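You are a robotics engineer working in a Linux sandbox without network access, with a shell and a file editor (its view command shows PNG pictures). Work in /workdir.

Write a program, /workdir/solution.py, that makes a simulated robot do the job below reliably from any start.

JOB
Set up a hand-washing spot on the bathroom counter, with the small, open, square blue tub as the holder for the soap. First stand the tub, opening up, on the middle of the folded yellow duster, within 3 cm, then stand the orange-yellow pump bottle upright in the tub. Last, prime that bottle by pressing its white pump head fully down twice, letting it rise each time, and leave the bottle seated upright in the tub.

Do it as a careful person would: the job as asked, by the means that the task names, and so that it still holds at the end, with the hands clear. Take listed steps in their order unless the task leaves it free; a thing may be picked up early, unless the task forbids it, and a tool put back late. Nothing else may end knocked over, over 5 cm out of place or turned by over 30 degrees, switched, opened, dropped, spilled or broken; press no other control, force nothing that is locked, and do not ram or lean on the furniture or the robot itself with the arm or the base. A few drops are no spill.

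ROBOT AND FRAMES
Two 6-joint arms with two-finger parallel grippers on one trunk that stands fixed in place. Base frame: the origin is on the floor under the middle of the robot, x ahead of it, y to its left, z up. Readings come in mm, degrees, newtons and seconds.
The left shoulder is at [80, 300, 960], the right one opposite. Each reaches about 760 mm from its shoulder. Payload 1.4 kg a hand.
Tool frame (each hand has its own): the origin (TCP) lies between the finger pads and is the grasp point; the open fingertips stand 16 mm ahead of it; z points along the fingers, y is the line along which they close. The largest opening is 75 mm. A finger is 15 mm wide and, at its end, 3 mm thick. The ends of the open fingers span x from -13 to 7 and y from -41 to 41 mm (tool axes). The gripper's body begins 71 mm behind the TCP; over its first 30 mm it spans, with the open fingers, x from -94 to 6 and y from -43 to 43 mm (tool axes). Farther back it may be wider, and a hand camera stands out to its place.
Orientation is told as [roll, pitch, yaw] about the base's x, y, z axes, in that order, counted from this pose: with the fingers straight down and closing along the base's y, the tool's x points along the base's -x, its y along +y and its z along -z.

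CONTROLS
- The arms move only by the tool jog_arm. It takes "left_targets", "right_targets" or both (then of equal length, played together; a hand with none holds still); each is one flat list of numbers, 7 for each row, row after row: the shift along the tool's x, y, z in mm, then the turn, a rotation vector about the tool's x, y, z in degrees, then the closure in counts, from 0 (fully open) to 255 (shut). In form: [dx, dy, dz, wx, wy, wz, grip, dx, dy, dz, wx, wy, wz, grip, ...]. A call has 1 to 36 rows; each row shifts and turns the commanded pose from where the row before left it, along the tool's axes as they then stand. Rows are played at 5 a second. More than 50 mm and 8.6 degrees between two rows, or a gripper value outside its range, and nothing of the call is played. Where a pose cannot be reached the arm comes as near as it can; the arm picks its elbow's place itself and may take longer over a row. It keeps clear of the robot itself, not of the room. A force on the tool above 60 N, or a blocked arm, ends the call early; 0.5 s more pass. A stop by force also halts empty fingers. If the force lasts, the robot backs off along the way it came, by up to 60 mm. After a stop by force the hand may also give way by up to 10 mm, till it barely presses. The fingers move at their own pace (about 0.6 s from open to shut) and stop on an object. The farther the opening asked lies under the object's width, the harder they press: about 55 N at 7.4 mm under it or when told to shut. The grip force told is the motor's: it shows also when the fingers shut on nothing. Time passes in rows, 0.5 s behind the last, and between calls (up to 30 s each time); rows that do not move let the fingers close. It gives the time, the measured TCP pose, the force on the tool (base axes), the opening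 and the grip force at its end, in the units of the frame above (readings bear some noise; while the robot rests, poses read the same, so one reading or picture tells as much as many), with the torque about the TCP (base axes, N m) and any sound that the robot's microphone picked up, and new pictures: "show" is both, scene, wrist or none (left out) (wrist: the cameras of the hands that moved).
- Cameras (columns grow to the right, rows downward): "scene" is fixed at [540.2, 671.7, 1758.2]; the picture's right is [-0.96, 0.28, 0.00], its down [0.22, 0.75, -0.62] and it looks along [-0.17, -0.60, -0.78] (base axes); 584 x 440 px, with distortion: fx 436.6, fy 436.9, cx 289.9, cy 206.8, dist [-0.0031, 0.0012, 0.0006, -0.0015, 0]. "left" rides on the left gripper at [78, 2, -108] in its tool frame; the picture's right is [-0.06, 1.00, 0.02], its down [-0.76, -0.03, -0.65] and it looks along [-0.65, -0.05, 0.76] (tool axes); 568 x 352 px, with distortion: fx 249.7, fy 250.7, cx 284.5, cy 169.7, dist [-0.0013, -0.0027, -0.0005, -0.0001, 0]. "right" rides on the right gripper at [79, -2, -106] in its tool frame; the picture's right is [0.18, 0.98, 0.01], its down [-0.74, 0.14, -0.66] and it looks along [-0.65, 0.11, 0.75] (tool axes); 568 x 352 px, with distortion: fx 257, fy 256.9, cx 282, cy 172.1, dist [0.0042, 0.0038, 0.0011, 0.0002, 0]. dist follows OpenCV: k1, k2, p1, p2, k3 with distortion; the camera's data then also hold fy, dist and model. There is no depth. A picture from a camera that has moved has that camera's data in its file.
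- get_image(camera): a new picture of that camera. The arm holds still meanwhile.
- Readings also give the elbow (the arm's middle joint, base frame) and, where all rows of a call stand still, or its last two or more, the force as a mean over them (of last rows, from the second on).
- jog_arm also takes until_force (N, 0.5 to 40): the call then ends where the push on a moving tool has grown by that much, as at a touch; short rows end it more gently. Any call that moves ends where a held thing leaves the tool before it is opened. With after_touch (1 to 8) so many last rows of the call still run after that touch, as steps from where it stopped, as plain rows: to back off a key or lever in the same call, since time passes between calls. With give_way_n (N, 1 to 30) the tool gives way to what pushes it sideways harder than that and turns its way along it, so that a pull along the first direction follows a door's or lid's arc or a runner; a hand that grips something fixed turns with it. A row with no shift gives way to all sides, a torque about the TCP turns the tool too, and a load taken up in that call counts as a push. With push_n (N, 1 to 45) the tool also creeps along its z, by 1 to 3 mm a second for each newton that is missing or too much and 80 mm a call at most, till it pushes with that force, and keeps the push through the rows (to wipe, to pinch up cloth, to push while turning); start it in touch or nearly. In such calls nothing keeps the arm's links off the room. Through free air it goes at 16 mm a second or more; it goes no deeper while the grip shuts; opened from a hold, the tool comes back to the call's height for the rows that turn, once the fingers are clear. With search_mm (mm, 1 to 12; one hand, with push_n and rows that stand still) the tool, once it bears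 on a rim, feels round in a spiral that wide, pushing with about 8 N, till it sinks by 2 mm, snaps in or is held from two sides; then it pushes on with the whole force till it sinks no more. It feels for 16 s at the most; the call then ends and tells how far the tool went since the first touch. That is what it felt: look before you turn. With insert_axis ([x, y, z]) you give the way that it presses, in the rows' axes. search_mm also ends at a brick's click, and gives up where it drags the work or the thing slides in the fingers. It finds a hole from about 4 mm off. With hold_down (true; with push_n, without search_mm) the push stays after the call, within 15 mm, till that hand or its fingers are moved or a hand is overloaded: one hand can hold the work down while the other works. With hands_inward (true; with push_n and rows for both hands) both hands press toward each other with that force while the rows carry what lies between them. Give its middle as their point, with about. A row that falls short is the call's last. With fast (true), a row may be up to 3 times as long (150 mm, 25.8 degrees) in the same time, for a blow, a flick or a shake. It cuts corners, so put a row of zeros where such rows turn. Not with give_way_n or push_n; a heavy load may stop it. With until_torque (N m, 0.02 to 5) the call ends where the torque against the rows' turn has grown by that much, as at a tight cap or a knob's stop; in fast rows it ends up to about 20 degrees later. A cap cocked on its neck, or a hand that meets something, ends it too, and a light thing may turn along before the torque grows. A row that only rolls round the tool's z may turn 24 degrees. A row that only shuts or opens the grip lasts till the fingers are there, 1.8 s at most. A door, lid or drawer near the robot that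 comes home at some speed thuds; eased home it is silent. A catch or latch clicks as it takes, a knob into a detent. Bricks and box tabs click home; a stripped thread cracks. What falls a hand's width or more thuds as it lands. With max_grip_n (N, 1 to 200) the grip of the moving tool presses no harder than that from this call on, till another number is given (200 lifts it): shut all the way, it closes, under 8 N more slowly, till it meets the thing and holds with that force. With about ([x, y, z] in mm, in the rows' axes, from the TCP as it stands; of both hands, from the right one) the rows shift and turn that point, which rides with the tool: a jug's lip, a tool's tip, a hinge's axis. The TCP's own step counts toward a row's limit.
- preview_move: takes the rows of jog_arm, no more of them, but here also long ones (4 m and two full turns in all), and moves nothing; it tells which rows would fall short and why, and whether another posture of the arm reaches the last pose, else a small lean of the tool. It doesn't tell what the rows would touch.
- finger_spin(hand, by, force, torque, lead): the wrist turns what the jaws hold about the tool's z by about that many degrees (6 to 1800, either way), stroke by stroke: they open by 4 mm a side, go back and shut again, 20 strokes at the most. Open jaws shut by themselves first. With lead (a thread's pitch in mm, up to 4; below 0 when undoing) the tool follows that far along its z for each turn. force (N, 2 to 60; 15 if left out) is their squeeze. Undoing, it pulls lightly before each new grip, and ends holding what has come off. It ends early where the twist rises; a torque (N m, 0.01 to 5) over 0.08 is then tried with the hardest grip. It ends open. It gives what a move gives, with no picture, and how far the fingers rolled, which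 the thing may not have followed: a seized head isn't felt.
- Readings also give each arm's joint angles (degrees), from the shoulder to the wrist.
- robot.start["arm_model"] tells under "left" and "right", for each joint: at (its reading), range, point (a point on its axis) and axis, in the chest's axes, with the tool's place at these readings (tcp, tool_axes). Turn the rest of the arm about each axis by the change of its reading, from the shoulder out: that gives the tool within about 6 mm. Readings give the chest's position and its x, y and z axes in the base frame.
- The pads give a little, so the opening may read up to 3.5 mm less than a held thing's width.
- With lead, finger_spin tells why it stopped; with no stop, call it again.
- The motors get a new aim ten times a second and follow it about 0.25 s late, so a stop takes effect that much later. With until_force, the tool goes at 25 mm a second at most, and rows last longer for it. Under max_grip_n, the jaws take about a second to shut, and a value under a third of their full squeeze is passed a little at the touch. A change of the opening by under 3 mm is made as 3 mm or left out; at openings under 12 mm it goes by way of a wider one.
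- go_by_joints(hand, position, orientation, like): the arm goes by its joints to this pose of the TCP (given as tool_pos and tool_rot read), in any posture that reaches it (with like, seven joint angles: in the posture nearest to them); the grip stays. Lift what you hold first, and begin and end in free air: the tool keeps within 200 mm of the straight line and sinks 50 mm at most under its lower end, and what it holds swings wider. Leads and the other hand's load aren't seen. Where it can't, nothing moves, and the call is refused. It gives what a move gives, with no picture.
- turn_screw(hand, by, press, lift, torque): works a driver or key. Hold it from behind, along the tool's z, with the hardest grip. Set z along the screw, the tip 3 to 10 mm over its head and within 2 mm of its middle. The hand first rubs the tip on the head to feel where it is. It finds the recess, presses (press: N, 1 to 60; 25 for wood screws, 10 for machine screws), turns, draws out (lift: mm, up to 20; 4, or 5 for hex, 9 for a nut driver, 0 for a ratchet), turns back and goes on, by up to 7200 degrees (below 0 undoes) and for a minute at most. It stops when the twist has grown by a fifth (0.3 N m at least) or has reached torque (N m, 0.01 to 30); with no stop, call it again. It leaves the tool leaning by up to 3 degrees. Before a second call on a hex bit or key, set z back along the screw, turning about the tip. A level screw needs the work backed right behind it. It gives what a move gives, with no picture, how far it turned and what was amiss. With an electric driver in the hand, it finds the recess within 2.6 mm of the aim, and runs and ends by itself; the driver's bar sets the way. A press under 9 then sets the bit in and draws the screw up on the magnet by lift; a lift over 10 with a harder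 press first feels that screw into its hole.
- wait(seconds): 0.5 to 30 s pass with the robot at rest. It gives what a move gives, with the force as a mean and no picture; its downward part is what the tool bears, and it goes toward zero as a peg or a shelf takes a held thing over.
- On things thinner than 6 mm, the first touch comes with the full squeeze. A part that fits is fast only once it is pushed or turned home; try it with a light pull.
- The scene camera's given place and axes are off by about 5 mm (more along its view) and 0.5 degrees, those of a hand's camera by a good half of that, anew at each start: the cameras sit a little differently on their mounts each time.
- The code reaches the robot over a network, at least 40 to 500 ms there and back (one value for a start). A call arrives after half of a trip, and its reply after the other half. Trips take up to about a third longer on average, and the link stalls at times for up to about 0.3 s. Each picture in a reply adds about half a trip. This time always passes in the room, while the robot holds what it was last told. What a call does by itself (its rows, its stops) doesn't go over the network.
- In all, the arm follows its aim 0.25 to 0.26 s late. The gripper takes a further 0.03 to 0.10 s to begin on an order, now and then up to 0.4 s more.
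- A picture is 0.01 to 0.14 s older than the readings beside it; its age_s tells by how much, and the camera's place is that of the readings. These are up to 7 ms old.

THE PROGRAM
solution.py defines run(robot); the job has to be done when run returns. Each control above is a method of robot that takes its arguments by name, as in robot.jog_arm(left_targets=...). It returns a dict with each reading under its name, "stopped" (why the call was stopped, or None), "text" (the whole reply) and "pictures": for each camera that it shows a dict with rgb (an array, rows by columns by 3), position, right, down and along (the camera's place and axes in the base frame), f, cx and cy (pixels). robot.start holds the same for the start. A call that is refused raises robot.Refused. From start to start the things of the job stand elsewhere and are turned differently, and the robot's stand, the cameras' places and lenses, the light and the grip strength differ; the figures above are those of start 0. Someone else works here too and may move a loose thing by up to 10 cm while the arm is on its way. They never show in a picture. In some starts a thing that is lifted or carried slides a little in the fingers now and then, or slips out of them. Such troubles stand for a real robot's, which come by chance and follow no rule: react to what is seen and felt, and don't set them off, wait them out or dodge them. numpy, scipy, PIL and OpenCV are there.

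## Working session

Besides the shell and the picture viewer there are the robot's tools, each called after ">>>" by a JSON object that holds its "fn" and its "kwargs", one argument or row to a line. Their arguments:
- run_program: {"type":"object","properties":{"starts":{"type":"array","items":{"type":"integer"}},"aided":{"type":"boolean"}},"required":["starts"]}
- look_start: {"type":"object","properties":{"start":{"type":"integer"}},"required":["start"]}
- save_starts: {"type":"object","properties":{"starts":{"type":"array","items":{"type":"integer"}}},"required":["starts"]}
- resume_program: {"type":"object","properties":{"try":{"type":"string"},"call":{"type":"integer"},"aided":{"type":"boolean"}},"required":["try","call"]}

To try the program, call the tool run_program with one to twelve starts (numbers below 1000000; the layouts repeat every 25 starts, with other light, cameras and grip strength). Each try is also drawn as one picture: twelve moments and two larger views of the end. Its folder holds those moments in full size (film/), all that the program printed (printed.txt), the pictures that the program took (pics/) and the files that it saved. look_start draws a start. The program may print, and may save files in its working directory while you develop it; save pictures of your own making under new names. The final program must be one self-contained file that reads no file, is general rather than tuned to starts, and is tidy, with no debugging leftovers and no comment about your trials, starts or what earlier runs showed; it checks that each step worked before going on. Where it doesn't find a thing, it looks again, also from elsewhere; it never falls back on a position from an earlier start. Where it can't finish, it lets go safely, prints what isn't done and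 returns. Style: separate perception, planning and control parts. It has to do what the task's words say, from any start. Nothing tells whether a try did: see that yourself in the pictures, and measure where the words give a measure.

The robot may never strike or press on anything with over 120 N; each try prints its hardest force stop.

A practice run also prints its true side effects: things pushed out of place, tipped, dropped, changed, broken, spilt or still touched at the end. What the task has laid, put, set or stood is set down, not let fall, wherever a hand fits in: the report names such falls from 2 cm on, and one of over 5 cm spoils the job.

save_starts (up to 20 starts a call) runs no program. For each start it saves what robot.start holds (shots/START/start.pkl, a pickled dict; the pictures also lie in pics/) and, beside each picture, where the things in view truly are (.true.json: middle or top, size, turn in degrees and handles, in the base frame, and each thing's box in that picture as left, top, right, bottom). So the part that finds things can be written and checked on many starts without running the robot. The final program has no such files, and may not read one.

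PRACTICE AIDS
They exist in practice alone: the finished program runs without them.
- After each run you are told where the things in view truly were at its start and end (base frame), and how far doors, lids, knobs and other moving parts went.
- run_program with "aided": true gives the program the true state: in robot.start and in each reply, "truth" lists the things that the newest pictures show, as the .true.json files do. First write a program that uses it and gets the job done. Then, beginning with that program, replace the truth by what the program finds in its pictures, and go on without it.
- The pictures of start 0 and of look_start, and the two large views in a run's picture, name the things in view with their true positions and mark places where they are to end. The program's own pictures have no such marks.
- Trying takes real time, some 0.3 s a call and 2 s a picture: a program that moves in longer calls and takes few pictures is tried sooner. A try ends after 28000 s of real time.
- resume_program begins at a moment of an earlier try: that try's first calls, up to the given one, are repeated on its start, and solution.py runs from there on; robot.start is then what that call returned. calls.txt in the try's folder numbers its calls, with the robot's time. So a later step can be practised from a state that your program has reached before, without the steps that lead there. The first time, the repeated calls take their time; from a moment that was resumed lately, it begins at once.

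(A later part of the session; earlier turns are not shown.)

>>> {"fn": "run_program", "kwargs": {
  "starts": [38,61,53,54,55,56,57,58,59,60,62,63],
  "aided": true
}}

```text
start 38: the program ran to its end; ended at 151 s after 129 calls; force stops 0; side effects: none; picture: runs/018_start38/film.png
truly, at the start (base frame, mm): detergent cup middle [473.0, -136.0, 911.0], turned -170.0 degrees; folded duster middle [499.0, 179.0, 893.0]; hand wash pump bottle middle [491.0, 33.0, 952.0], turned -134.0 degrees; washer cup top [473.0, -136.0, 888.0], turned -170.0 degrees; hand wash pump bottle pump middle [487.0, 37.0, 1047.0], slid to -0.0 (shut 0.0, open 12.0); spectacles middle [648.0, 271.0, 904.0], turned -82.0 degrees; rinsing cup middle [595.0, -89.0, 921.0], turned 61.0 degrees; dental retainer middle [663.0, 427.0, 888.0], turned 1.0 degrees; ultrasonic cleaner start button middle [712.0, 237.0, 931.0], slid to -0.0 (shut 0.0, open 3.0); silver bangle middle [691.0, 135.0, 888.0], turned 1.0 degrees; counter top right drawer middle [620.0, -519.0, 715.0], slid to 0.0 (shut 0.0, open 391.0); counter left door middle [425.0, 258.0, 471.0], turned to 0.0 degrees (shut 0.0, open 105.0); tablet middle [629.0, 5.0, 890.0], turned -124.0 degrees; tablet middle [647.0, 24.0, 890.0], turned -16.0 degrees; pill dish middle [644.0, 12.0, 889.0], turned -16.0 degrees; toothbrush middle [642.0, 591.0, 892.0], turned -91.0 degrees
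truly, at the end (base frame, mm): detergent cup middle [503.0, 181.0, 924.0], turned 165.0 degrees; folded duster middle [499.0, 179.0, 892.0]; hand wash pump bottle middle [501.0, 187.0, 968.0], turned -124.0 degrees; washer cup top [503.0, 181.0, 900.0], turned 165.0 degrees; hand wash pump bottle pump middle [497.0, 191.0, 1064.0], slid to -0.0 (shut 0.0, open 12.0); spectacles middle [648.0, 271.0, 904.0], turned -82.0 degrees; dental retainer middle [663.0, 427.0, 888.0], turned 1.0 degrees
truly, parts that move: hand wash pump bottle pump slides from 0 (shut) to 12 (open) mm: -0 at the start, -0 to 12 on the way, -0 at the end; ultrasonic cleaner start button slides from 0 (shut) to 3 (open) mm: -0 at the start, -0 to -0 on the way, -0 at the end; counter top right drawer slides from 0 (shut) to 391 (open) mm: 0 at the start, 0 to 0 on the way, 0 at the end; counter left door turns from 0 (shut) to 105 (open) degrees: 0 at the start, 0 to 0 on the way, 0 at the end; facial steamer switch slides from 0 (shut) to 12 (open) mm: 0 at the start, 0 to 0 on the way, 0 at the end; hair dryer switch slides from 0 (shut) to 18 (open) mm: 0 at the start, 0 to 0 on the way, 0 at the end; ultrasonic cleaner lid turns from 0 (shut) to 98 (open) degrees: -0 at the start, -0 to -0 on the way, -0 at the end
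Done. x1

start 61: the program ran to its end; ended at 195 s after 199 calls; force stops 0; side effects: none; picture: runs/018_start61/film.png
truly, at the start (base frame, mm): detergent cup middle [481.0, -303.0, 905.0], turned -8.0 degrees; folded duster middle [573.0, 282.0, 888.0]; hand wash pump bottle middle [602.0, 25.0, 946.0], turned -131.0 degrees; washer cup top [481.0, -303.0, 882.0], turned -8.0 degrees; hand wash pump bottle pump middle [598.0, 29.0, 1042.0], slid to -0.0 (shut 0.0, open 12.0); spectacles middle [706.0, 207.0, 899.0], turned -97.0 degrees; dental retainer middle [748.0, 357.0, 882.0], turned 0.0 degrees; rinsing cup middle [671.0, -173.0, 915.0], turned 47.0 degrees; tablet middle [643.0, -99.0, 884.0], turned -62.0 degrees; silver bangle middle [704.0, 61.0, 882.0], turned -7.0 degrees; ultrasonic cleaner start button middle [757.0, 156.0, 925.0], slid to -0.0 (shut 0.0, open 3.0); tablet middle [635.0, -75.0, 884.0], turned 46.0 degrees; pill dish middle [644.0, -84.0, 883.0], turned 46.0 degrees; toothbrush middle [733.0, 516.0, 885.0], turned -99.0 degrees; tablet middle [658.0, -81.0, 884.0], turned 154.0 degrees; counter top right drawer middle [569.0, -582.0, 709.0], slid to 0.0 (shut 0.0, open 391.0)
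truly, at the end (base frame, mm): detergent cup middle [558.0, 284.0, 918.0], turned 88.0 degrees; folded duster middle [573.0, 282.0, 886.0]; hand wash pump bottle middle [558.0, 284.0, 962.0], turned -107.0 degrees; washer cup top [558.0, 284.0, 894.0], turned 88.0 degrees; hand wash pump bottle pump middle [553.0, 286.0, 1058.0], slid to -0.0 (shut 0.0, open 12.0)
truly, parts that move: hand wash pump bottle pump slides from 0 (shut) to 12 (open) mm: -0 at the start, -0 to 12 on the way, -0 at the end; ultrasonic cleaner start button slides from 0 (shut) to 3 (open) mm: -0 at the start, -0 to -0 on the way, -0 at the end; counter top right drawer slides from 0 (shut) to 391 (open) mm: 0 at the start, 0 to 0 on the way, 0 at the end; hair dryer switch slides from 0 (shut) to 18 (open) mm: 0 at the start, 0 to 0 on the way, 0 at the end; facial steamer switch slides from 0 (shut) to 12 (open) mm: 0 at the start, 0 to 0 on the way, 0 at the end; straightener jaw turns from 0 (shut) to 10 (open) degrees: -0 at the start, -0 to -0 on the way, -0 at the end; ultrasonic cleaner lid turns from 0 (shut) to 98 (open) degrees: -0 at the start, -0 to -0 on the way, -0 at the end; ultraviolet steriliser start button slides from 0 (shut) to 3 (open) mm: -0 at the start, -0 to -0 on the way, -0 at the end
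Done. x1

start 53: the program ran to its end; ended at 207 s after 205 calls; force stops 0; side effects: none; picture: runs/018_start53/film.png
truly, at the start (base frame, mm): detergent cup middle [495.0, -160.0, 904.0], turned -2.0 degrees; folded duster middle [480.0, 325.0, 886.0]; hand wash pump bottle middle [525.0, 147.0, 944.0], turned -120.0 degrees; washer cup top [495.0, -160.0, 880.0], turned -2.0 degrees; hand wash pump bottle pump middle [521.0, 150.0, 1040.0], slid to -0.0 (shut 0.0, open 12.0); spectacles middle [623.0, 365.0, 897.0], turned -83.0 degrees; dental retainer middle [575.0, 517.0, 881.0], turned 27.0 degrees; silver bangle middle [673.0, 220.0, 880.0], turned 11.0 degrees; ultrasonic cleaner start button middle [685.0, 327.0, 923.0], slid to -0.0 (shut 0.0, open 3.0); tablet middle [631.0, 78.0, 882.0], turned 12.0 degrees; tablet middle [624.0, 53.0, 882.0], turned -96.0 degrees; pill dish middle [634.0, 65.0, 882.0], turned 12.0 degrees; tablet middle [647.0, 60.0, 882.0], turned 120.0 degrees; counter top right drawer middle [670.0, -435.0, 707.0], slid to 0.0 (shut 0.0, open 391.0); counter left door middle [397.0, 317.0, 464.0], turned to 0.0 degrees (shut 0.0, open 105.0); ultrasonic cleaner middle [739.0, 389.0, 929.0], turned -83.0 degrees
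truly, at the end (base frame, mm): detergent cup middle [484.0, 325.0, 916.0], turned 95.0 degrees; folded duster middle [481.0, 325.0, 885.0]; hand wash pump bottle middle [483.0, 326.0, 961.0], turned -108.0 degrees; washer cup top [484.0, 325.0, 893.0], turned 95.0 degrees; hand wash pump bottle pump middle [478.0, 328.0, 1056.0], slid to -0.0 (shut 0.0, open 12.0); dental retainer middle [575.0, 517.0, 881.0], turned 27.0 degrees; spectacles middle [623.0, 365.0, 897.0], turned -83.0 degrees; ultrasonic cleaner start button middle [685.0, 327.0, 923.0], slid to -0.0 (shut 0.0, open 3.0)
truly, parts that move: hand wash pump bottle pump slides from 0 (shut) to 12 (open) mm: -0 at the start, -0 to 12 on the way, -0 at the end; ultrasonic cleaner start button slides from 0 (shut) to 3 (open) mm: -0 at the start, -0 to -0 on the way, -0 at the end; counter top right drawer slides from 0 (shut) to 391 (open) mm: 0 at the start, 0 to 0 on the way, 0 at the end; counter left door turns from 0 (shut) to 105 (open) degrees: 0 at the start, 0 to 0 on the way, 0 at the end; facial steamer switch slides from 0 (shut) to 12 (open) mm: 0 at the start, 0 to 0 on the way, 0 at the end; hair dryer switch slides from 0 (shut) to 18 (open) mm: 0 at the start, 0 to 0 on the way, 0 at the end; straightener jaw turns from 0 (shut) to 10 (open) degrees: -0 at the start, -0 to -0 on the way, -0 at the end; ultrasonic cleaner lid turns from 0 (shut) to 98 (open) degrees: -0 at the start, -0 to -0 on the way, -0 at the end
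the tub is not where it was x1 / Done. x1

start 54: the program ran to its end; ended at 140 s after 143 calls; force stops 0; side effects: none; picture: runs/018_start54/film.png
truly, at the start (base frame, mm): detergent cup middle [506.0, -136.0, 908.0], turned -7.0 degrees; folded duster middle [495.0, 153.0, 891.0]; hand wash pump bottle middle [490.0, -37.0, 949.0], turned 57.0 degrees; hand wash pump bottle pump middle [494.0, -40.0, 1045.0], slid to -0.0 (shut 0.0, open 12.0); spectacles middle [670.0, 245.0, 902.0], turned -92.0 degrees; rinsing cup middle [664.0, -173.0, 919.0], turned -2.0 degrees; dental retainer middle [686.0, 390.0, 886.0], turned -2.0 degrees; tablet middle [640.0, -71.0, 887.0], turned -69.0 degrees; tablet middle [635.0, -46.0, 887.0], turned 39.0 degrees; pill dish middle [643.0, -56.0, 886.0], turned 39.0 degrees; counter top right drawer middle [592.0, -553.0, 712.0], slid to 0.0 (shut 0.0, open 391.0); silver bangle middle [679.0, 99.0, 885.0], turned -2.0 degrees; tablet middle [657.0, -54.0, 887.0], turned 147.0 degrees; ultrasonic cleaner start button middle [725.0, 197.0, 928.0], slid to -0.0 (shut 0.0, open 3.0); counter left door middle [439.0, 233.0, 469.0], turned to 0.0 degrees (shut 0.0, open 105.0)
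truly, at the end (base frame, mm): detergent cup middle [501.0, 159.0, 921.0], turned -23.0 degrees; folded duster middle [495.0, 153.0, 889.0]; hand wash pump bottle middle [502.0, 159.0, 965.0], turned 77.0 degrees; washer cup top [501.0, 159.0, 897.0], turned -23.0 degrees; hand wash pump bottle pump middle [507.0, 157.0, 1061.0], slid to -0.0 (shut 0.0, open 12.0)
truly, parts that move: hand wash pump bottle pump slides from 0 (shut) to 12 (open) mm: -0 at the start, -0 to 12 on the way, -0 at the end; counter top right drawer slides from 0 (shut) to 391 (open) mm: 0 at the start, 0 to 0 on the way, 0 at the end; ultrasonic cleaner start button slides from 0 (shut) to 3 (open) mm: -0 at the start, -0 to -0 on the way, -0 at the end; counter left door turns from 0 (shut) to 105 (open) degrees: 0 at the start, 0 to 0 on the way, 0 at the end; facial steamer switch slides from 0 (shut) to 12 (open) mm: 0 at the start, 0 to 0 on the way, 0 at the end; counter right door turns from 0 (shut) to 105 (open) degrees: 0 at the start, 0 to 0 on the way, 0 at the end; ultrasonic cleaner lid turns from 0 (shut) to 98 (open) degrees: -0 at the start, -0 to -0 on the way, -0 at the end
Done. x1

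start 55: the program ran to its end; ended at 179 s after 149 calls; force stops 0; side effects: none; picture: runs/018_start55/film.png
truly, at the start (base frame, mm): detergent cup middle [473.0, -182.0, 906.0], turned -43.0 degrees; folded duster middle [438.0, 273.0, 888.0]; hand wash pump bottle middle [507.0, 22.0, 946.0], turned -126.0 degrees; washer cup top [473.0, -182.0, 882.0], turned -43.0 degrees; hand wash pump bottle pump middle [502.0, 25.0, 1042.0], slid to -0.0 (shut 0.0, open 12.0); silver bangle middle [604.0, 144.0, 882.0], turned -46.0 degrees; spectacles middle [633.0, 284.0, 899.0], turned -91.0 degrees; tablet middle [598.0, 34.0, 884.0], turned -119.0 degrees; tablet middle [615.0, 54.0, 884.0], turned -11.0 degrees; pill dish middle [612.0, 41.0, 884.0], turned -11.0 degrees; tablet middle [622.0, 31.0, 884.0], turned 97.0 degrees; ultrasonic cleaner start button middle [693.0, 257.0, 925.0], slid to -0.0 (shut 0.0, open 3.0); dental retainer middle [642.0, 447.0, 883.0], turned 1.0 degrees; counter top right drawer middle [605.0, -500.0, 709.0], slid to 0.0 (shut 0.0, open 391.0); rinsing cup middle [682.0, -96.0, 916.0], turned -41.0 degrees; counter left door middle [405.0, 276.0, 466.0], turned to 0.0 degrees (shut 0.0, open 105.0)
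truly, at the end (base frame, mm): detergent cup middle [441.0, 274.0, 918.0], turned -2.0 degrees; folded duster middle [438.0, 273.0, 886.0]; hand wash pump bottle middle [442.0, 271.0, 962.0], turned -108.0 degrees; washer cup top [441.0, 274.0, 894.0], turned -2.0 degrees; hand wash pump bottle pump middle [437.0, 273.0, 1058.0], slid to -0.0 (shut 0.0, open 12.0); spectacles middle [633.0, 284.0, 899.0], turned -91.0 degrees; dental retainer middle [642.0, 447.0, 883.0], turned 1.0 degrees; silver bangle middle [604.0, 144.0, 882.0], turned -46.0 degrees
truly, parts that move: hand wash pump bottle pump slides from 0 (shut) to 12 (open) mm: -0 at the start, -0 to 12 on the way, -0 at the end; ultrasonic cleaner start button slides from 0 (shut) to 3 (open) mm: -0 at the start, -0 to -0 on the way, -0 at the end; counter top right drawer slides from 0 (shut) to 391 (open) mm: 0 at the start, 0 to 0 on the way, 0 at the end; counter left door turns from 0 (shut) to 105 (open) degrees: 0 at the start, 0 to 0 on the way, 0 at the end; facial steamer switch slides from 0 (shut) to 12 (open) mm: 0 at the start, 0 to 0 on the way, 0 at the end; ultrasonic cleaner lid turns from 0 (shut) to 98 (open) degrees: -0 at the start, -0 to -0 on the way, -0 at the end; ultraviolet steriliser start button slides from 0 (shut) to 3 (open) mm: -0 at the start, -0 to -0 on the way, -0 at the end
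Done. x1

start 56: the program ran to its end; ended at 121 s after 132 calls; force stops 0; side effects: none; picture: runs/018_start56/film.png
truly, at the start (base frame, mm): detergent cup middle [471.0, -132.0, 913.0], turned -97.0 degrees; folded duster middle [459.0, 220.0, 895.0]; hand wash pump bottle middle [583.0, 35.0, 953.0], turned 158.0 degrees; washer cup top [471.0, -132.0, 889.0], turned -97.0 degrees; hand wash pump bottle pump middle [585.0, 40.0, 1049.0], slid to -0.0 (shut 0.0, open 12.0); spectacles middle [614.0, 316.0, 906.0], turned -97.0 degrees; rinsing cup middle [638.0, -38.0, 923.0], turned 35.0 degrees; dental retainer middle [634.0, 456.0, 890.0], turned 7.0 degrees; silver bangle middle [663.0, 172.0, 889.0], turned 10.0 degrees; counter top right drawer middle [685.0, -490.0, 716.0], slid to 0.0 (shut 0.0, open 391.0); ultrasonic cleaner start button middle [702.0, 272.0, 932.0], slid to -0.0 (shut 0.0, open 3.0); tablet middle [648.0, 76.0, 891.0], turned -135.0 degrees; tablet middle [669.0, 91.0, 891.0], turned -27.0 degrees; pill dish middle [663.0, 80.0, 891.0], turned -27.0 degrees; counter left door middle [414.0, 264.0, 473.0], turned to 0.0 degrees (shut 0.0, open 105.0); tablet middle [670.0, 67.0, 891.0], turned 81.0 degrees
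truly, at the end (base frame, mm): detergent cup middle [464.0, 219.0, 925.0], turned -103.0 degrees; folded duster middle [459.0, 219.0, 894.0]; hand wash pump bottle middle [467.0, 217.0, 970.0], turned 173.0 degrees; washer cup top [464.0, 219.0, 902.0], turned -103.0 degrees; hand wash pump bottle pump middle [468.0, 223.0, 1065.0], slid to -0.0 (shut 0.0, open 12.0); spectacles middle [614.0, 316.0, 906.0], turned -97.0 degrees; dental retainer middle [634.0, 456.0, 890.0], turned 7.0 degrees; toothbrush middle [597.0, 617.0, 894.0], turned -85.0 degrees
truly, parts that move: hand wash pump bottle pump slides from 0 (shut) to 12 (open) mm: -0 at the start, -0 to 12 on the way, -0 at the end; counter top right drawer slides from 0 (shut) to 391 (open) mm: 0 at the start, 0 to 0 on the way, 0 at the end; ultrasonic cleaner start button slides from 0 (shut) to 3 (open) mm: -0 at the start, -0 to -0 on the way, -0 at the end; counter left door turns from 0 (shut) to 105 (open) degrees: 0 at the start, 0 to 0 on the way, 0 at the end; facial steamer switch slides from 0 (shut) to 12 (open) mm: 0 at the start, 0 to 0 on the way, 0 at the end; ultrasonic cleaner lid turns from 0 (shut) to 98 (open) degrees: -0 at the start, -0 to -0 on the way, -0 at the end; ultraviolet steriliser start button slides from 0 (shut) to 3 (open) mm: -0 at the start, -0 to -0 on the way, -0 at the end
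Done. x1

start 57: the program ran to its end; ended at 189 s after 137 calls; force stops 0; side effects: none; picture: runs/018_start57/film.png
truly, at the start (base frame, mm): detergent cup middle [460.0, -195.0, 906.0], turned 72.0 degrees; folded duster middle [475.0, 95.0, 888.0]; hand wash pump bottle middle [539.0, -107.0, 946.0], turned 146.0 degrees; washer cup top [460.0, -195.0, 882.0], turned 72.0 degrees; hand wash pump bottle pump middle [542.0, -103.0, 1042.0], slid to -0.0 (shut 0.0, open 12.0); spectacles middle [630.0, 187.0, 899.0], turned -63.0 degrees; dental retainer middle [693.0, 314.0, 883.0], turned -4.0 degrees; pill dish middle [634.0, -79.0, 884.0], turned -20.0 degrees; tablet middle [643.0, -90.0, 884.0], turned 88.0 degrees; rinsing cup middle [690.0, -188.0, 916.0], turned -33.0 degrees; toothbrush middle [682.0, 480.0, 884.0], turned -96.0 degrees
truly, at the end (base frame, mm): detergent cup middle [478.0, 97.0, 918.0], turned 134.0 degrees; folded duster middle [475.0, 95.0, 886.0]; hand wash pump bottle middle [477.0, 101.0, 962.0], turned 168.0 degrees; washer cup top [478.0, 97.0, 894.0], turned 134.0 degrees; hand wash pump bottle pump middle [478.0, 107.0, 1058.0], slid to -0.0 (shut 0.0, open 12.0)
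truly, parts that move: hand wash pump bottle pump slides from 0 (shut) to 12 (open) mm: -0 at the start, -0 to 12 on the way, -0 at the end; facial steamer switch slides from 0 (shut) to 12 (open) mm: 0 at the start, 0 to 0 on the way, 0 at the end; counter top right drawer slides from 0 (shut) to 391 (open) mm: 0 at the start, 0 to 0 on the way, 0 at the end; ultrasonic cleaner start button slides from 0 (shut) to 3 (open) mm: -0 at the start, -0 to -0 on the way, -0 at the end; ultrasonic cleaner lid turns from 0 (shut) to 98 (open) degrees: -0 at the start, -0 to -0 on the way, -0 at the end; ultraviolet steriliser start button slides from 0 (shut) to 3 (open) mm: -0 at the start, -0 to -0 on the way, -0 at the end
the tub is not where it was x1 / Done. x1

start 58: the program ran to its end; ended at 151 s after 158 calls; force stops 0; side effects: none; picture: runs/018_start58/film.png
truly, at the start (base frame, mm): detergent cup middle [489.0, -173.0, 912.0], turned -117.0 degrees; folded duster middle [450.0, 245.0, 895.0]; hand wash pump bottle middle [527.0, 37.0, 953.0], turned -131.0 degrees; hand wash pump bottle pump middle [523.0, 41.0, 1049.0], slid to -0.0 (shut 0.0, open 12.0); spectacles middle [630.0, 285.0, 906.0], turned -89.0 degrees; silver bangle middle [619.0, 149.0, 889.0], turned 0.0 degrees; rinsing cup middle [586.0, -90.0, 923.0], turned 24.0 degrees; dental retainer middle [638.0, 430.0, 890.0], turned 1.0 degrees; tablet middle [616.0, 34.0, 891.0], turned -25.0 degrees; pill dish middle [610.0, 22.0, 890.0], turned -25.0 degrees; ultrasonic cleaner start button middle [688.0, 241.0, 932.0], slid to -0.0 (shut 0.0, open 3.0); counter top right drawer middle [596.0, -516.0, 716.0], slid to 0.0 (shut 0.0, open 391.0); counter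 left door middle [400.0, 261.0, 473.0], turned to 0.0 degrees (shut 0.0, open 105.0); hair dryer middle [731.0, -288.0, 923.0], turned -89.0 degrees
truly, at the end (base frame, mm): detergent cup middle [453.0, 242.0, 925.0], turned -98.0 degrees; folded duster middle [450.0, 245.0, 893.0]; hand wash pump bottle middle [452.0, 237.0, 969.0], turned -118.0 degrees; washer cup top [453.0, 242.0, 901.0], turned -98.0 degrees; hand wash pump bottle pump middle [447.0, 240.0, 1065.0], slid to -0.0 (shut 0.0, open 12.0); spectacles middle [630.0, 285.0, 906.0], turned -89.0 degrees; dental retainer middle [638.0, 430.0, 890.0], turned 1.0 degrees; toothbrush middle [620.0, 594.0, 891.0], turned -91.0 degrees
truly, parts that move: hand wash pump bottle pump slides from 0 (shut) to 12 (open) mm: -0 at the start, -0 to 12 on the way, -0 at the end; ultrasonic cleaner start button slides from 0 (shut) to 3 (open) mm: -0 at the start, -0 to -0 on the way, -0 at the end; counter top right drawer slides from 0 (shut) to 391 (open) mm: 0 at the start, 0 to 0 on the way, 0 at the end; counter left door turns from 0 (shut) to 105 (open) degrees: 0 at the start, 0 to 0 on the way, 0 at the end; facial steamer switch slides from 0 (shut) to 12 (open) mm: 0 at the start, 0 to 0 on the way, 0 at the end; ultrasonic cleaner lid turns from 0 (shut) to 98 (open) degrees: -0 at the start, -0 to -0 on the way, -0 at the end; ultraviolet steriliser start button slides from 0 (shut) to 3 (open) mm: -0 at the start, -0 to -0 on the way, -0 at the end
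Done. x1

start 59: the program ran to its end; ended at 144 s after 114 calls; force stops 0; side effects: none; picture: runs/018_start59/film.png
truly, at the start (base frame, mm): detergent cup middle [550.0, -159.0, 915.0], turned -120.0 degrees; folded duster middle [472.0, 324.0, 897.0]; hand wash pump bottle middle [536.0, 66.0, 955.0], turned -124.0 degrees; washer cup top [550.0, -159.0, 891.0], turned -120.0 degrees; hand wash pump bottle pump middle [531.0, 69.0, 1051.0], slid to -0.0 (shut 0.0, open 12.0); spectacles middle [648.0, 320.0, 908.0], turned -86.0 degrees; silver bangle middle [656.0, 177.0, 891.0], turned 9.0 degrees; pill dish middle [623.0, 52.0, 893.0], turned -36.0 degrees; dental retainer middle [648.0, 466.0, 892.0], turned 4.0 degrees; ultrasonic cleaner start button middle [708.0, 279.0, 934.0], slid to -0.0 (shut 0.0, open 3.0); counter top right drawer middle [655.0, -481.0, 718.0], slid to 0.0 (shut 0.0, open 391.0); counter left door middle [420.0, 284.0, 475.0], turned to 0.0 degrees (shut 0.0, open 105.0)
truly, at the end (base frame, mm): detergent cup middle [511.0, 151.0, 920.0], turned -103.0 degrees; folded duster middle [472.0, 324.0, 897.0]; hand wash pump bottle middle [536.0, 65.0, 955.0], turned -124.0 degrees; washer cup top [511.0, 154.0, 897.0], turned -103.0 degrees; hand wash pump bottle pump middle [532.0, 68.0, 1051.0], slid to -0.0 (shut 0.0, open 12.0); spectacles middle [648.0, 320.0, 908.0], turned -86.0 degrees; dental retainer middle [648.0, 466.0, 892.0], turned 4.0 degrees
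truly, parts that move: hand wash pump bottle pump slides from 0 (shut) to 12 (open) mm: -0 at the start, -0 to -0 on the way, -0 at the end; ultrasonic cleaner start button slides from 0 (shut) to 3 (open) mm: -0 at the start, -0 to -0 on the way, -0 at the end; counter top right drawer slides from 0 (shut) to 391 (open) mm: 0 at the start, 0 to 0 on the way, 0 at the end; counter left door turns from 0 (shut) to 105 (open) degrees: 0 at the start, 0 to 0 on the way, 0 at the end; facial steamer switch slides from 0 (shut) to 12 (open) mm: 0 at the start, 0 to 0 on the way, 0 at the end; hair dryer switch slides from 0 (shut) to 18 (open) mm: 0 at the start, 0 to 0 on the way, 0 at the end; ultrasonic cleaner lid turns from 0 (shut) to 98 (open) degrees: -0 at the start, -0 to -0 on the way, -0 at the end
the tub is not where it was x1 / no hand can bring the tub there x9 / the tub is not where it was x3 / Not done: stand the tub on the duster; stand the bottle in the tub; press the pump twice x1

start 60: the program ran to its end; ended at 283 s after 225 calls; force stops 0; side effects: none; picture: runs/018_start60/film.png
truly, at the start (base frame, mm): detergent cup middle [499.0, -349.0, 903.0], turned -80.0 degrees; folded duster middle [536.0, 175.0, 885.0]; hand wash pump bottle middle [564.0, -73.0, 944.0], turned -57.0 degrees; washer cup top [499.0, -349.0, 880.0], turned -80.0 degrees; hand wash pump bottle pump middle [560.0, -76.0, 1039.0], slid to -0.0 (shut 0.0, open 12.0); dental retainer middle [693.0, 297.0, 880.0], turned -44.0 degrees; spectacles middle [717.0, 133.0, 896.0], turned -97.0 degrees; counter top right drawer middle [575.0, -656.0, 707.0], slid to 0.0 (shut 0.0, open 391.0); toothbrush middle [746.0, 442.0, 883.0], turned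 -99.0 degrees; toothbrush middle [780.0, 448.0, 883.0], turned -95.0 degrees; silver bangle middle [669.0, -17.0, 880.0], turned -56.0 degrees; ultrasonic cleaner start button middle [768.0, 81.0, 923.0], slid to -0.0 (shut 0.0, open 3.0)
truly, at the end (base frame, mm): detergent cup middle [533.0, 180.0, 915.0], turned -17.0 degrees; folded duster middle [536.0, 175.0, 884.0]; hand wash pump bottle middle [534.0, 178.0, 960.0], turned 23.0 degrees; washer cup top [533.0, 180.0, 892.0], turned -17.0 degrees; hand wash pump bottle pump middle [536.0, 174.0, 1056.0], slid to -0.0 (shut 0.0, open 12.0)
truly, parts that move: hand wash pump bottle pump slides from 0 (shut) to 12 (open) mm: -0 at the start, -0 to 12 on the way, -0 at the end; counter top right drawer slides from 0 (shut) to 391 (open) mm: 0 at the start, 0 to 0 on the way, 0 at the end; ultrasonic cleaner start button slides from 0 (shut) to 3 (open) mm: -0 at the start, -0 to -0 on the way, -0 at the end; hair dryer switch slides from 0 (shut) to 18 (open) mm: 0 at the start, 0 to 0 on the way, 0 at the end; facial steamer switch slides from 0 (shut) to 12 (open) mm: 0 at the start, 0 to 0 on the way, 0 at the end; straightener jaw turns from 0 (shut) to 10 (open) degrees: -0 at the start, -0 to -0 on the way, -0 at the end; ultrasonic cleaner lid turns from 0 (shut) to 98 (open) degrees: -0 at the start, -0 to -0 on the way, -0 at the end; steriliser lid turns from 0 (shut) to 100 (open) degrees: -0 at the start, -0 to -0 on the way, -0 at the end
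stopped in row 8 (left hand): the held thing left the tool x1 / Done. x1

start 62: the program ran to its end; ended at 262 s after 211 calls; force stops 0; side effects: none; picture: runs/018_start62/film.png
truly, at the start (base frame, mm): detergent cup middle [452.0, -262.0, 906.0], turned 176.0 degrees; folded duster middle [472.0, 234.0, 888.0]; hand wash pump bottle middle [553.0, 48.0, 947.0], turned 39.0 degrees; washer cup top [452.0, -262.0, 883.0], turned 176.0 degrees; hand wash pump bottle pump middle [556.0, 44.0, 1042.0], slid to -0.0 (shut 0.0, open 12.0); spectacles middle [635.0, 293.0, 899.0], turned -89.0 degrees; dental retainer middle [678.0, 425.0, 883.0], turned -2.0 degrees; counter top right drawer middle [586.0, -518.0, 710.0], slid to 0.0 (shut 0.0, open 391.0); silver bangle middle [672.0, 134.0, 883.0], turned -2.0 degrees; tablet middle [628.0, 32.0, 884.0], turned 54.0 degrees; ultrasonic cleaner start button middle [718.0, 233.0, 926.0], slid to -0.0 (shut 0.0, open 3.0); pill dish middle [639.0, 25.0, 884.0], turned 54.0 degrees; counter left door middle [432.0, 268.0, 466.0], turned to 0.0 degrees (shut 0.0, open 105.0); tablet middle [652.0, 29.0, 884.0], turned 162.0 degrees; rinsing cup middle [701.0, -102.0, 916.0], turned -50.0 degrees; tablet middle [640.0, 9.0, 884.0], turned -54.0 degrees
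truly, at the end (base frame, mm): detergent cup middle [480.0, 233.0, 918.0], turned -98.0 degrees; folded duster middle [472.0, 234.0, 887.0]; hand wash pump bottle middle [484.0, 232.0, 963.0], turned 43.0 degrees; washer cup top [480.0, 233.0, 895.0], turned -98.0 degrees; hand wash pump bottle pump middle [488.0, 228.0, 1059.0], slid to -0.0 (shut 0.0, open 12.0); spectacles middle [635.0, 293.0, 899.0], turned -89.0 degrees; dental retainer middle [678.0, 425.0, 883.0], turned -2.0 degrees
truly, parts that move: hand wash pump bottle pump slides from 0 (shut) to 12 (open) mm: -0 at the start, -0 to 12 on the way, -0 at the end; counter top right drawer slides from 0 (shut) to 391 (open) mm: 0 at the start, 0 to 0 on the way, 0 at the end; ultrasonic cleaner start button slides from 0 (shut) to 3 (open) mm: -0 at the start, -0 to -0 on the way, -0 at the end; counter left door turns from 0 (shut) to 105 (open) degrees: 0 at the start, 0 to 0 on the way, 0 at the end; straightener jaw turns from 0 (shut) to 10 (open) degrees: -0 at the start, -0 to -0 on the way, -0 at the end; hair dryer switch slides from 0 (shut) to 18 (open) mm: 0 at the start, 0 to 0 on the way, 0 at the end; facial steamer switch slides from 0 (shut) to 12 (open) mm: 0 at the start, 0 to 0 on the way, 0 at the end; ultrasonic cleaner lid turns from 0 (shut) to 98 (open) degrees: -0 at the start, -0 to -0 on the way, -0 at the end
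the tub is not where it was x1 / Done. x1

start 63: the program ran to its end; ended at 155 s after 126 calls; force stops 0; side effects: none; picture: runs/018_start63/film.png
truly, at the start (base frame, mm): detergent cup middle [473.0, -136.0, 911.0], turned -170.0 degrees; folded duster middle [499.0, 179.0, 893.0]; hand wash pump bottle middle [491.0, 33.0, 952.0], turned -134.0 degrees; washer cup top [473.0, -136.0, 888.0], turned -170.0 degrees; hand wash pump bottle pump middle [487.0, 37.0, 1047.0], slid to -0.0 (shut 0.0, open 12.0); spectacles middle [648.0, 271.0, 904.0], turned -82.0 degrees; rinsing cup middle [595.0, -89.0, 921.0], turned 61.0 degrees; dental retainer middle [663.0, 427.0, 888.0], turned 1.0 degrees; ultrasonic cleaner start button middle [712.0, 237.0, 931.0], slid to -0.0 (shut 0.0, open 3.0); silver bangle middle [691.0, 135.0, 888.0], turned 1.0 degrees; counter top right drawer middle [620.0, -519.0, 715.0], slid to 0.0 (shut 0.0, open 391.0); counter left door middle [425.0, 258.0, 471.0], turned to 0.0 degrees (shut 0.0, open 105.0); tablet middle [629.0, 5.0, 890.0], turned -124.0 degrees; tablet middle [647.0, 24.0, 890.0], turned -16.0 degrees; pill dish middle [644.0, 12.0, 889.0], turned -16.0 degrees; toothbrush middle [642.0, 591.0, 892.0], turned -91.0 degrees
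truly, at the end (base frame, mm): detergent cup middle [499.0, 179.0, 923.0], turned -104.0 degrees; folded duster middle [499.0, 179.0, 892.0]; hand wash pump bottle middle [491.0, 175.0, 968.0], turned -123.0 degrees; washer cup top [499.0, 179.0, 900.0], turned -104.0 degrees; hand wash pump bottle pump middle [486.0, 178.0, 1064.0], slid to -0.0 (shut 0.0, open 12.0); spectacles middle [648.0, 271.0, 904.0], turned -82.0 degrees; dental retainer middle [663.0, 427.0, 888.0], turned 1.0 degrees
truly, parts that move: hand wash pump bottle pump slides from 0 (shut) to 12 (open) mm: -0 at the start, -0 to 12 on the way, -0 at the end; ultrasonic cleaner start button slides from 0 (shut) to 3 (open) mm: -0 at the start, -0 to -0 on the way, -0 at the end; counter top right drawer slides from 0 (shut) to 391 (open) mm: 0 at the start, 0 to 0 on the way, 0 at the end; counter left door turns from 0 (shut) to 105 (open) degrees: 0 at the start, 0 to 0 on the way, 0 at the end; facial steamer switch slides from 0 (shut) to 12 (open) mm: 0 at the start, 0 to 0 on the way, 0 at the end; ultrasonic cleaner lid turns from 0 (shut) to 98 (open) degrees: -0 at the start, -0 to -0 on the way, -0 at the end
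Done. x1
```

```bash
cd /workdir/dev; ls; wc -l p0_head.py p1_perception.py p2_planning.py p3_control.py tail.py; cat /workdir/runs/018_start59/notes.txt | head -200
```

```text
base.py
build.sh
cal.py
cm.py
col.py
dbg.py
e.py
e1.py
e10.py
e2.py
e3.py
e4.py
e5.py
e6.py
e7.py
e8.py
e9.py
ed.py
errs.pkl
g1.py
kp.py
mkx.py
mont.py
noz.pkl
ov.py
p0_head.py
p1_old.py
p1_perception.py
p1_v1.py
p2_planning.py
p3_control.py
rp.py
sm.py
st.py
t1.py
t10.py
t11.py
t12.py
t13.py
t14.py
t15.py
t16.py
t17.py
t18.py
t19.py
t2.py
t20.py
t21.py
t22.py
t23.py
t24.py
t25.py
t26.py
t3.py
t4.py
t5.py
t6.py
t7.py
t8.py
t9.py
tail.py
x1.py
x_tail.py
  114 p0_head.py
  586 p1_perception.py
  370 p2_planning.py
  432 p3_control.py
   69 tail.py
 1571 total
[0]   see z876 | d s   [455 343 885] l0.0 | t s   [ 542 -149  903] l0.0 | b s   [524  75 944] l0.0
[1]   move l [ 244.1  396.3 1032.9] lag [-0.5 -0.1 -2. ] f [ 1.9 -1.9  0.1] w 75.0  t 3.8
[2]   move r [ 245.3 -400.7 1035.2] lag [ 0.3 -1.   0.3] f [ 1.2  2.6 -1. ] w 75.0  t 7.4
[2] recover
[2] park
[2] park
[5]   see z890 | d lrs [464 325 900] l0.0 e[-8  1  3] L | t lrs [ 548 -159  918] l0.0 e[-2  0  3] L0 | b rs  [530  63 958] l0.0 e[-6 -3  3] L0
[5] park
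[5] park
[5] transfer tub right -29 25 -1 [519.4 -79.8 890.1] 26
[5] pick
[6]   move r [ 464.9 -162.7 1003.1] lag [-1.1 -1.4  1.7] f [-8.2 -4.1 -5. ] w 75.0  t 15.7
[8]   loosen tub
[8]   see z889 | d s   [470 328 898] l0.0 e[-2  4  1] L | t rs  [580 -87 916] l0.0 e[-2 -6  1] L0 | b     [536  65 957] l0.0 e[ 0 -1  2] L0
[8] TROUBLE in pick the tub is not where it was
[8] PRINT Trying again: the tub is not where it was
[8] recover
[8] park
[8] park
[9]   move r [ 244.7 -399.5 1033. ] lag [-0.3  0.2 -1.9] f [ 0.3  3.5 -4.2] w 75.0  t 19.8
[12]   see z888 | d lrs [471 326 897] l0.0 e[-1  2  0] L | t lrs [583 -83 915] l0.0 e[ 1 -2  0] L0 | b rs  [537  65 956] l0.0 e[ 1 -1  1] L0
[12] park
[12] park
[12] TROUBLE in transfer no hand can bring the tub there
[12] PRINT Trying again: no hand can bring the tub there
[12] recover
[12] park
[12] park
[15]   see z888 | d lrs [470 326 897] l0.0 e[-2  2  0] L | t lrs [583 -82 915] l0.0 e[ 1 -1  0] L0 | b rs  [536  64 956] l0.1 e[ 0 -2  1] L0
[15] park
[15] park
[15] TROUBLE in transfer no hand can bring the tub there
[15] PRINT Trying again: no hand can bring the tub there
[15] recover
[15] park
[15] park
[18]   see z888 | d lrs [470 325 897] l0.0 e[-2  1  0] L | t lrs [583 -82 915] l0.0 e[ 1 -1  0] L0 | b rs  [536  64 956] l0.1 e[ 0 -2  1] L0
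[18] park
[18] park
[18] TROUBLE in transfer no hand can bring the tub there
[18] PRINT Trying again: no hand can bring the tub there
[18] recover
[18] park
[18] park
[21]   see z888 | d lrs [470 325 897] l0.0 e[-2  1  0] L | t lrs [583 -81 915] l0.0 e[1 0 0] L0 | b rs  [536  64 956] l0.1 e[ 0 -2  1] L0
[21] park
[21] park
[21] TROUBLE in transfer no hand can bring the tub there
[21] PRINT Trying again: no hand can bring the tub there
[21] recover
[21] park
[21] park
[24]   see z888 | d lrs [470 325 897] l0.0 e[-2  1  0] L | t lrs [583 -81 915] l0.0 e[1 0 0] L0 | b rs  [536  64 956] l0.1 e[ 0 -2  1] L0
[24] park
[24] park
[24] TROUBLE in transfer no hand can bring the tub there
[24] PRINT Trying again: no hand can bring the tub there
[24] recover
[24] park
[24] park
[27]   see z888 | d lrs [470 325 897] l0.0 e[-2  1  0] L | t lrs [583 -81 915] l0.0 e[1 0 0] L0 | b rs  [536  64 956] l0.1 e[ 0 -2  1] L0
[27] park
[27] park
[27] TROUBLE in transfer no hand can bring the tub there
[27] PRINT Trying again: no hand can bring the tub there
[27] recover
[27] park
[27] park
[30]   see z888 | d lrs [470 325 897] l0.0 e[-2  1  0] L | t lrs [583 -81 915] l0.0 e[1 0 0] L0 | b rs  [536  64 956] l0.1 e[ 0 -2  1] L0
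[30] park
[30] park
[30] TROUBLE in transfer no hand can bring the tub there
[30] PRINT Trying again: no hand can bring the tub there
[30] recover
[30] park
[30] park
[33]   see z888 | d lrs [470 325 897] l0.0 e[-2  1  0] L | t lrs [583 -81 915] l0.0 e[1 0 0] L0 | b rs  [536  64 956] l0.1 e[ 0 -2  1] L0
[33] park
[33] park
[33] TROUBLE in transfer no hand can bring the tub there
[33] PRINT Trying again: no hand can bring the tub there
[33] recover
[33] park
[33] park
[36]   see z888 | d lrs [470 325 897] l0.0 e[-2  1  0] L | t lrs [583 -81 915] l0.0 e[1 0 0] L0 | b rs  [536  65 956] l0.1 e[ 0 -1  1] L0
[36] park
[36] park
[36] TROUBLE in transfer no hand can bring the tub there
[36] PRINT Trying again: no hand can bring the tub there
[36] recover
[36] park
[36] park
[39]   see z888 | d lrs [470 325 897] l0.0 e[-2  1  0] L | t lrs [582 -81 915] l0.0 e[0 0 0] L0 | b rs  [536  65 956] l0.1 e[ 0 -1  1] L0
[39] park
[39] park
[39] transfer tub right 61 50 1 [503.5 150.  887.9] 75
[39] pick
[39]   route [[375.0, -254.0, 1043.0], [507.0, -119.0, 999.0]]
[40]   move r [ 503.9 -122.6  998.8] lag [-2.8 -3.6 -0.5] f [-5.6 -0.9 -1.6] w 75.0  t 59.6
[42]   see z888 | d rs  [469 326 898] l0.0 e[-3  2  1] L | t rs  [582 -80 916] l0.0 e[0 1 1] L0 | b rs  [536  66 956] l0.1 e[0 0 1] L0
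[43]   grip r [ 499.1 -129.7  998.7] lag [-2.6 -2.2 -0. ] f [-2.8 -1.1 -1. ] w 34.0 34.0 t 61.6
[44]   move r [532.6 -69.7 975.7] lag [-2.4 -3.   3. ] f [-2.5 -1.8  0.8] w 34.0  t 63.9
[45]   settle r [536.4 -67.3 971.7] lag [-0.9 -3.5  2.1] f [1.7 0.1 0.3] w 34.0  t 64.8
[47]   see z888 | d rs  [469 326 898] l0.0 e[-3  2  1] L | t rs  [582 -80 916] l0.0 e[0 1 1] L0 | b r   [536  66 956] l0.1 e[0 0 1] L0
[48]   move r [541.8 -57.5 933.6] lag [ 1.  -1.1  8.9] f [-0.5 -0.9  2. ] w 34.0  t 67.5
[49]   settle r [540.7 -56.6 923.9] lag [ 0.9 -1.3  8.2] f [ 0.9 -1.   1.8] w 34.0  t 68.6
[51]   see z888 | d rs  [469 326 898] l0.1 e[-3  2  1] L | t rs  [582 -80 915] l0.0 e[0 1 0] L0 | b rs  [536  66 956] l0.1 e[0 0 1] L0
[51]   settle r [541. -57. 924.] lag [ 0.9 -1.3  8.2] f [ 0.9 -1.   1.8] w 34.0  t 68.6
[52]   grip r [541.  -56.8 923.4] lag [ 0.9 -1.1  7.6] f [-0.5 -0.4  2.1] w 2.2 2.2 t 70.6
[53]   move r [539.6 -58.  946.8] lag [ -2.7  -2.  -15. ] f [-1.6 -1.  -4.9] w 2.2  t 72.5
[55]   see z888 | d s   [469 327 897] l0.1 e[-3  3  0] L | t rs  [580 -81 938] l1.2 e[0 1 2] L1 | b rs  [536  67 956] l0.2 e[0 1 1] L0
[55] put
[55]   route [[379.0, -58.0, 976.0], [298.0, 161.0, 981.0], [458.0, 161.0, 951.0]]
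[56]   move r [453.9 162.8 955.9] lag [-4.7  0.1  0.3] f [-9.2 -7.5 -3.9] w 2.2  t 79.3
[59]   see z888 | d lrs [469 327 898] l0.1 e[-3  3  1] L | t lrs [497 151 946] l1.3 e[-2  0  3] L2 | b s   [536  67 956] l0.2 e[0 1 1] L0
[60]   settle r [457.4 164.1 948.5] lag [-5.2  1.9  1.6] f [-8.6 -6.7 -2.2] w 2.2  t 81.5
[63]   see z889 | d lrs [470 326 898] l0.1 e[-2  2  1] L | t lrs [503 152 937] l0.6 e[-2  0  2] L1 | b s   [536  67 956] l0.2 e[0 1 1] L0
[68]   lower_onto r [462.4 163.6 932.3] lag [ 5.2  7.4 12.9] f [5.8 5.5 2.9] w 2.2 4.2 t 87.3
[70]   grip r [462.3 164.8 930.9] lag [-0.1  1.2  0.6] f [2.5 2.7 1. ] w 34.2 34.2 t 89.7
[71]   move r [442.4  96.5 997.8] lag [ 0.3  1.7 -5.3] f [4.1 3.9 0.5] w 34.2  t 92.4
[73]   see z889 | d s   [470 326 899] l0.1 e[-2  2  2] L | t r   [512 160 917] l0.0 e[ 1  9 -3] L7 | b rs  [535  66 957] l0.2 e[-1  1  2] L0
[73] recover
[73] park
[73] park
[73]   route [[343.0, -153.0, 1045.0], [245.0, -400.0, 1035.0]]
[74]   move r [ 243.5 -399.8 1033.2] lag [-1.4 -0.1 -1.7] f [ 0.5  3.  -5.2] w 75.0  t 97.8
[77]   see z889 | d ls  [469 326 899] l0.1 e[-3  2  2] L | t s   [512 159 917] l0.1 e[ 1  8 -3] L7 | b rs  [535  65 957] l0.2 e[-1  0  2] L0
[77] park
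[77] park
[77] transfer tub left -14 25 1 None 4
[77] pick
[78]   move l [ 453.9  217.4 1001.7] lag [-1.1  0.1  1.2] f [-6.9  2.1 -3.8] w 75.0  t 102.1
[80]   see z892 | d ls  [468 323 901] l0.1 e[-4 -1  4] L | t ls  [511 154 920] l0.1 e[0 3 0] L7 | b s   [534  63 959] l0.1 e[-2 -2  4] L0
[81]   grip l [ 468.3  217.1 1002.2] lag [-0.9  0.9  0.6] f [-4.   1.  -1.6] w 33.6 33.6 t 104.4
[82]   move l [508.1 199.8 978.3] lag [-1.4  1.2  1.8] f [-9.4  1.4 -3.7] w 33.6  t 106.3
[82]   settle l [508.1 199.8 978.3] lag [-1.4  1.2  1.8] f [-9.4  1.4 -3.7] w 33.6  t 106.3
[84]   see z891 | d ls  [467 323 900] l0.1 e[-5 -1  3] L | t s   [510 154 919] l0.1 e[-1  3 -1] L7 | b ls  [534  64 959] l0.2 e[-2 -1  4] L0
[84] TROUBLE in pick the tub is not where it was
[84] PRINT Trying again: the tub is not where it was
[84] recover
[85]   move l [ 436.6  213.7 1052.5] lag [ 2.7 -2.3 -2. ] f [ 5.1 -1.1  2.2] w 33.6  t 109.7
[85] park
[86]   move l [ 245.6  397.6 1036.3] lag [1.  1.3 1.4] f [ 0.8 -1.3 -0.1] w 75.0  t 112.6
[86] park
[89]   see z892 | d ls  [467 322 901] l0.1 e[-5 -2  4] L | t s   [510 154 920] l0.1 e[-1  3  0] L7 | b rs  [533  63 959] l0.2 e[-3 -2  4] L0
[89] park
[89] park
[89] transfer tub left -14 25 1 None 3
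[89] pick
[90]   move l [ 450.5  212.8 1003.5] lag [-1.6  0.4 -0.1] f [-5.5  1.6 -2.7] w 75.0  t 116.9
[92]   see z893 | d ls  [466 321 902] l0.1 e[-6 -3  5] L | t ls  [509 152 921] l0.2 e[-2  1  1] L7 | b s   [532  62 960] l0.2 e[-4 -3  5] L0
[93]   grip l [ 460.9  213.6 1006.6] lag [-1.7  0.8 -0.1] f [-4.6  1.1 -2.2] w 33.6 33.6 t 118.9
[94]   move l [504.  197.1 978.9] lag [-3.8  0.6  1.1] f [-6.4  1.5 -1.8] w 33.6  t 121.0
[95]   settle l [508.6 196.5 978.6] lag [-2.8  0.6  2. ] f [-6.2  0.9 -2.6] w 33.6  t 121.9
[97]   see z892 | d ls  [466 321 901] l0.1 e[-6 -3  4] L | t s   [508 152 921] l0.2 e[-3  1  1] L7 | b ls  [532  62 960] l0.2 e[-4 -3  5] L0
[97] TROUBLE in pick the tub is not where it was
[97] PRINT Trying again: the tub is not where it was
[97] recover
[98]   move l [ 437.5  210.2 1051.5] lag [ 3.4 -2.  -2.7] f [ 7.7 -1.5  4.6] w 33.6  t 125.5
[98] park
[99]   move l [ 246.   397.5 1035.9] lag [1.4 1.3 0.9] f [ 1.  -1.5  0.5] w 75.0  t 128.4
[99] park
[102]   see z893 | d ls  [465 322 902] l0.1 e[-7 -2  5] L | t ls  [508 152 921] l0.2 e[-3  1  1] L7 | b rs  [531  62 960] l0.2 e[-5 -3  5] L0
[102] park
[102] park
[102] transfer tub left -15 25 1 None 3
[102] pick
[103]   move l [ 449.3  210.7 1005.7] lag [-1.4  0.   0.7] f [-4.1  0.8 -3.1] w 75.0  t 132.5
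[105]   see z893 | d ls  [465 321 902] l0.1 e[-7 -3  5] L | t ls  [508 151 922] l0.3 e[-3  0  2] L7 | b s   [531  61 961] l0.2 e[-5 -4  6] L0
[106]   grip l [ 456.9  213.2 1010. ] lag [-1.6  0.   0.9] f [-4.4  1.5 -3.5] w 33.6 33.6 t 134.5
[107]   move l [504.6 194.8 980.9] lag [-2.  -0.2  2. ] f [-10.8   2.5  -3.5] w 33.6  t 136.7
[107]   settle l [504.6 194.8 980.9] lag [-2.  -0.2  2. ] f [-10.8   2.5  -3.5] w 33.6  t 136.7
[109]   see z893 | d ls  [465 321 902] l0.1 e[-7 -3  5] L | t s   [507 151 922] l0.3 e[-4  0  2] L7 | b ls  [531  62 960] l0.2 e[-5 -3  5] L0
[109] TROUBLE in pick the tub is not where it was
[109] PRINT Trying again: the tub is not where it was
[109] recover
[110]   move l [ 433.9  209.4 1055.2] lag [ 3.9 -2.7 -1.9] f [ 3.9 -2.3  3.1] w 33.6  t 140.1
[110] park
[111]   move l [ 246.4  397.1 1036.1] lag [1.8 0.8 1.2] f [ 1.7 -2.6 -1.4] w 74.8  t 143.1
[111] park
[114]   see z893 | d ls  [464 322 902] l0.1 e[-8 -2  5] L | t ls  [507 151 922] l0.3 e[-4  0  2] L7 | b rs  [530  61 961] l0.2 e[-6 -4  6] L0
[114] park
[114] park
[114] PRINT Not done: stand the tub on the duster; stand the bottle in the tub; press the pump twice
[114] cpu 35.040876564
```

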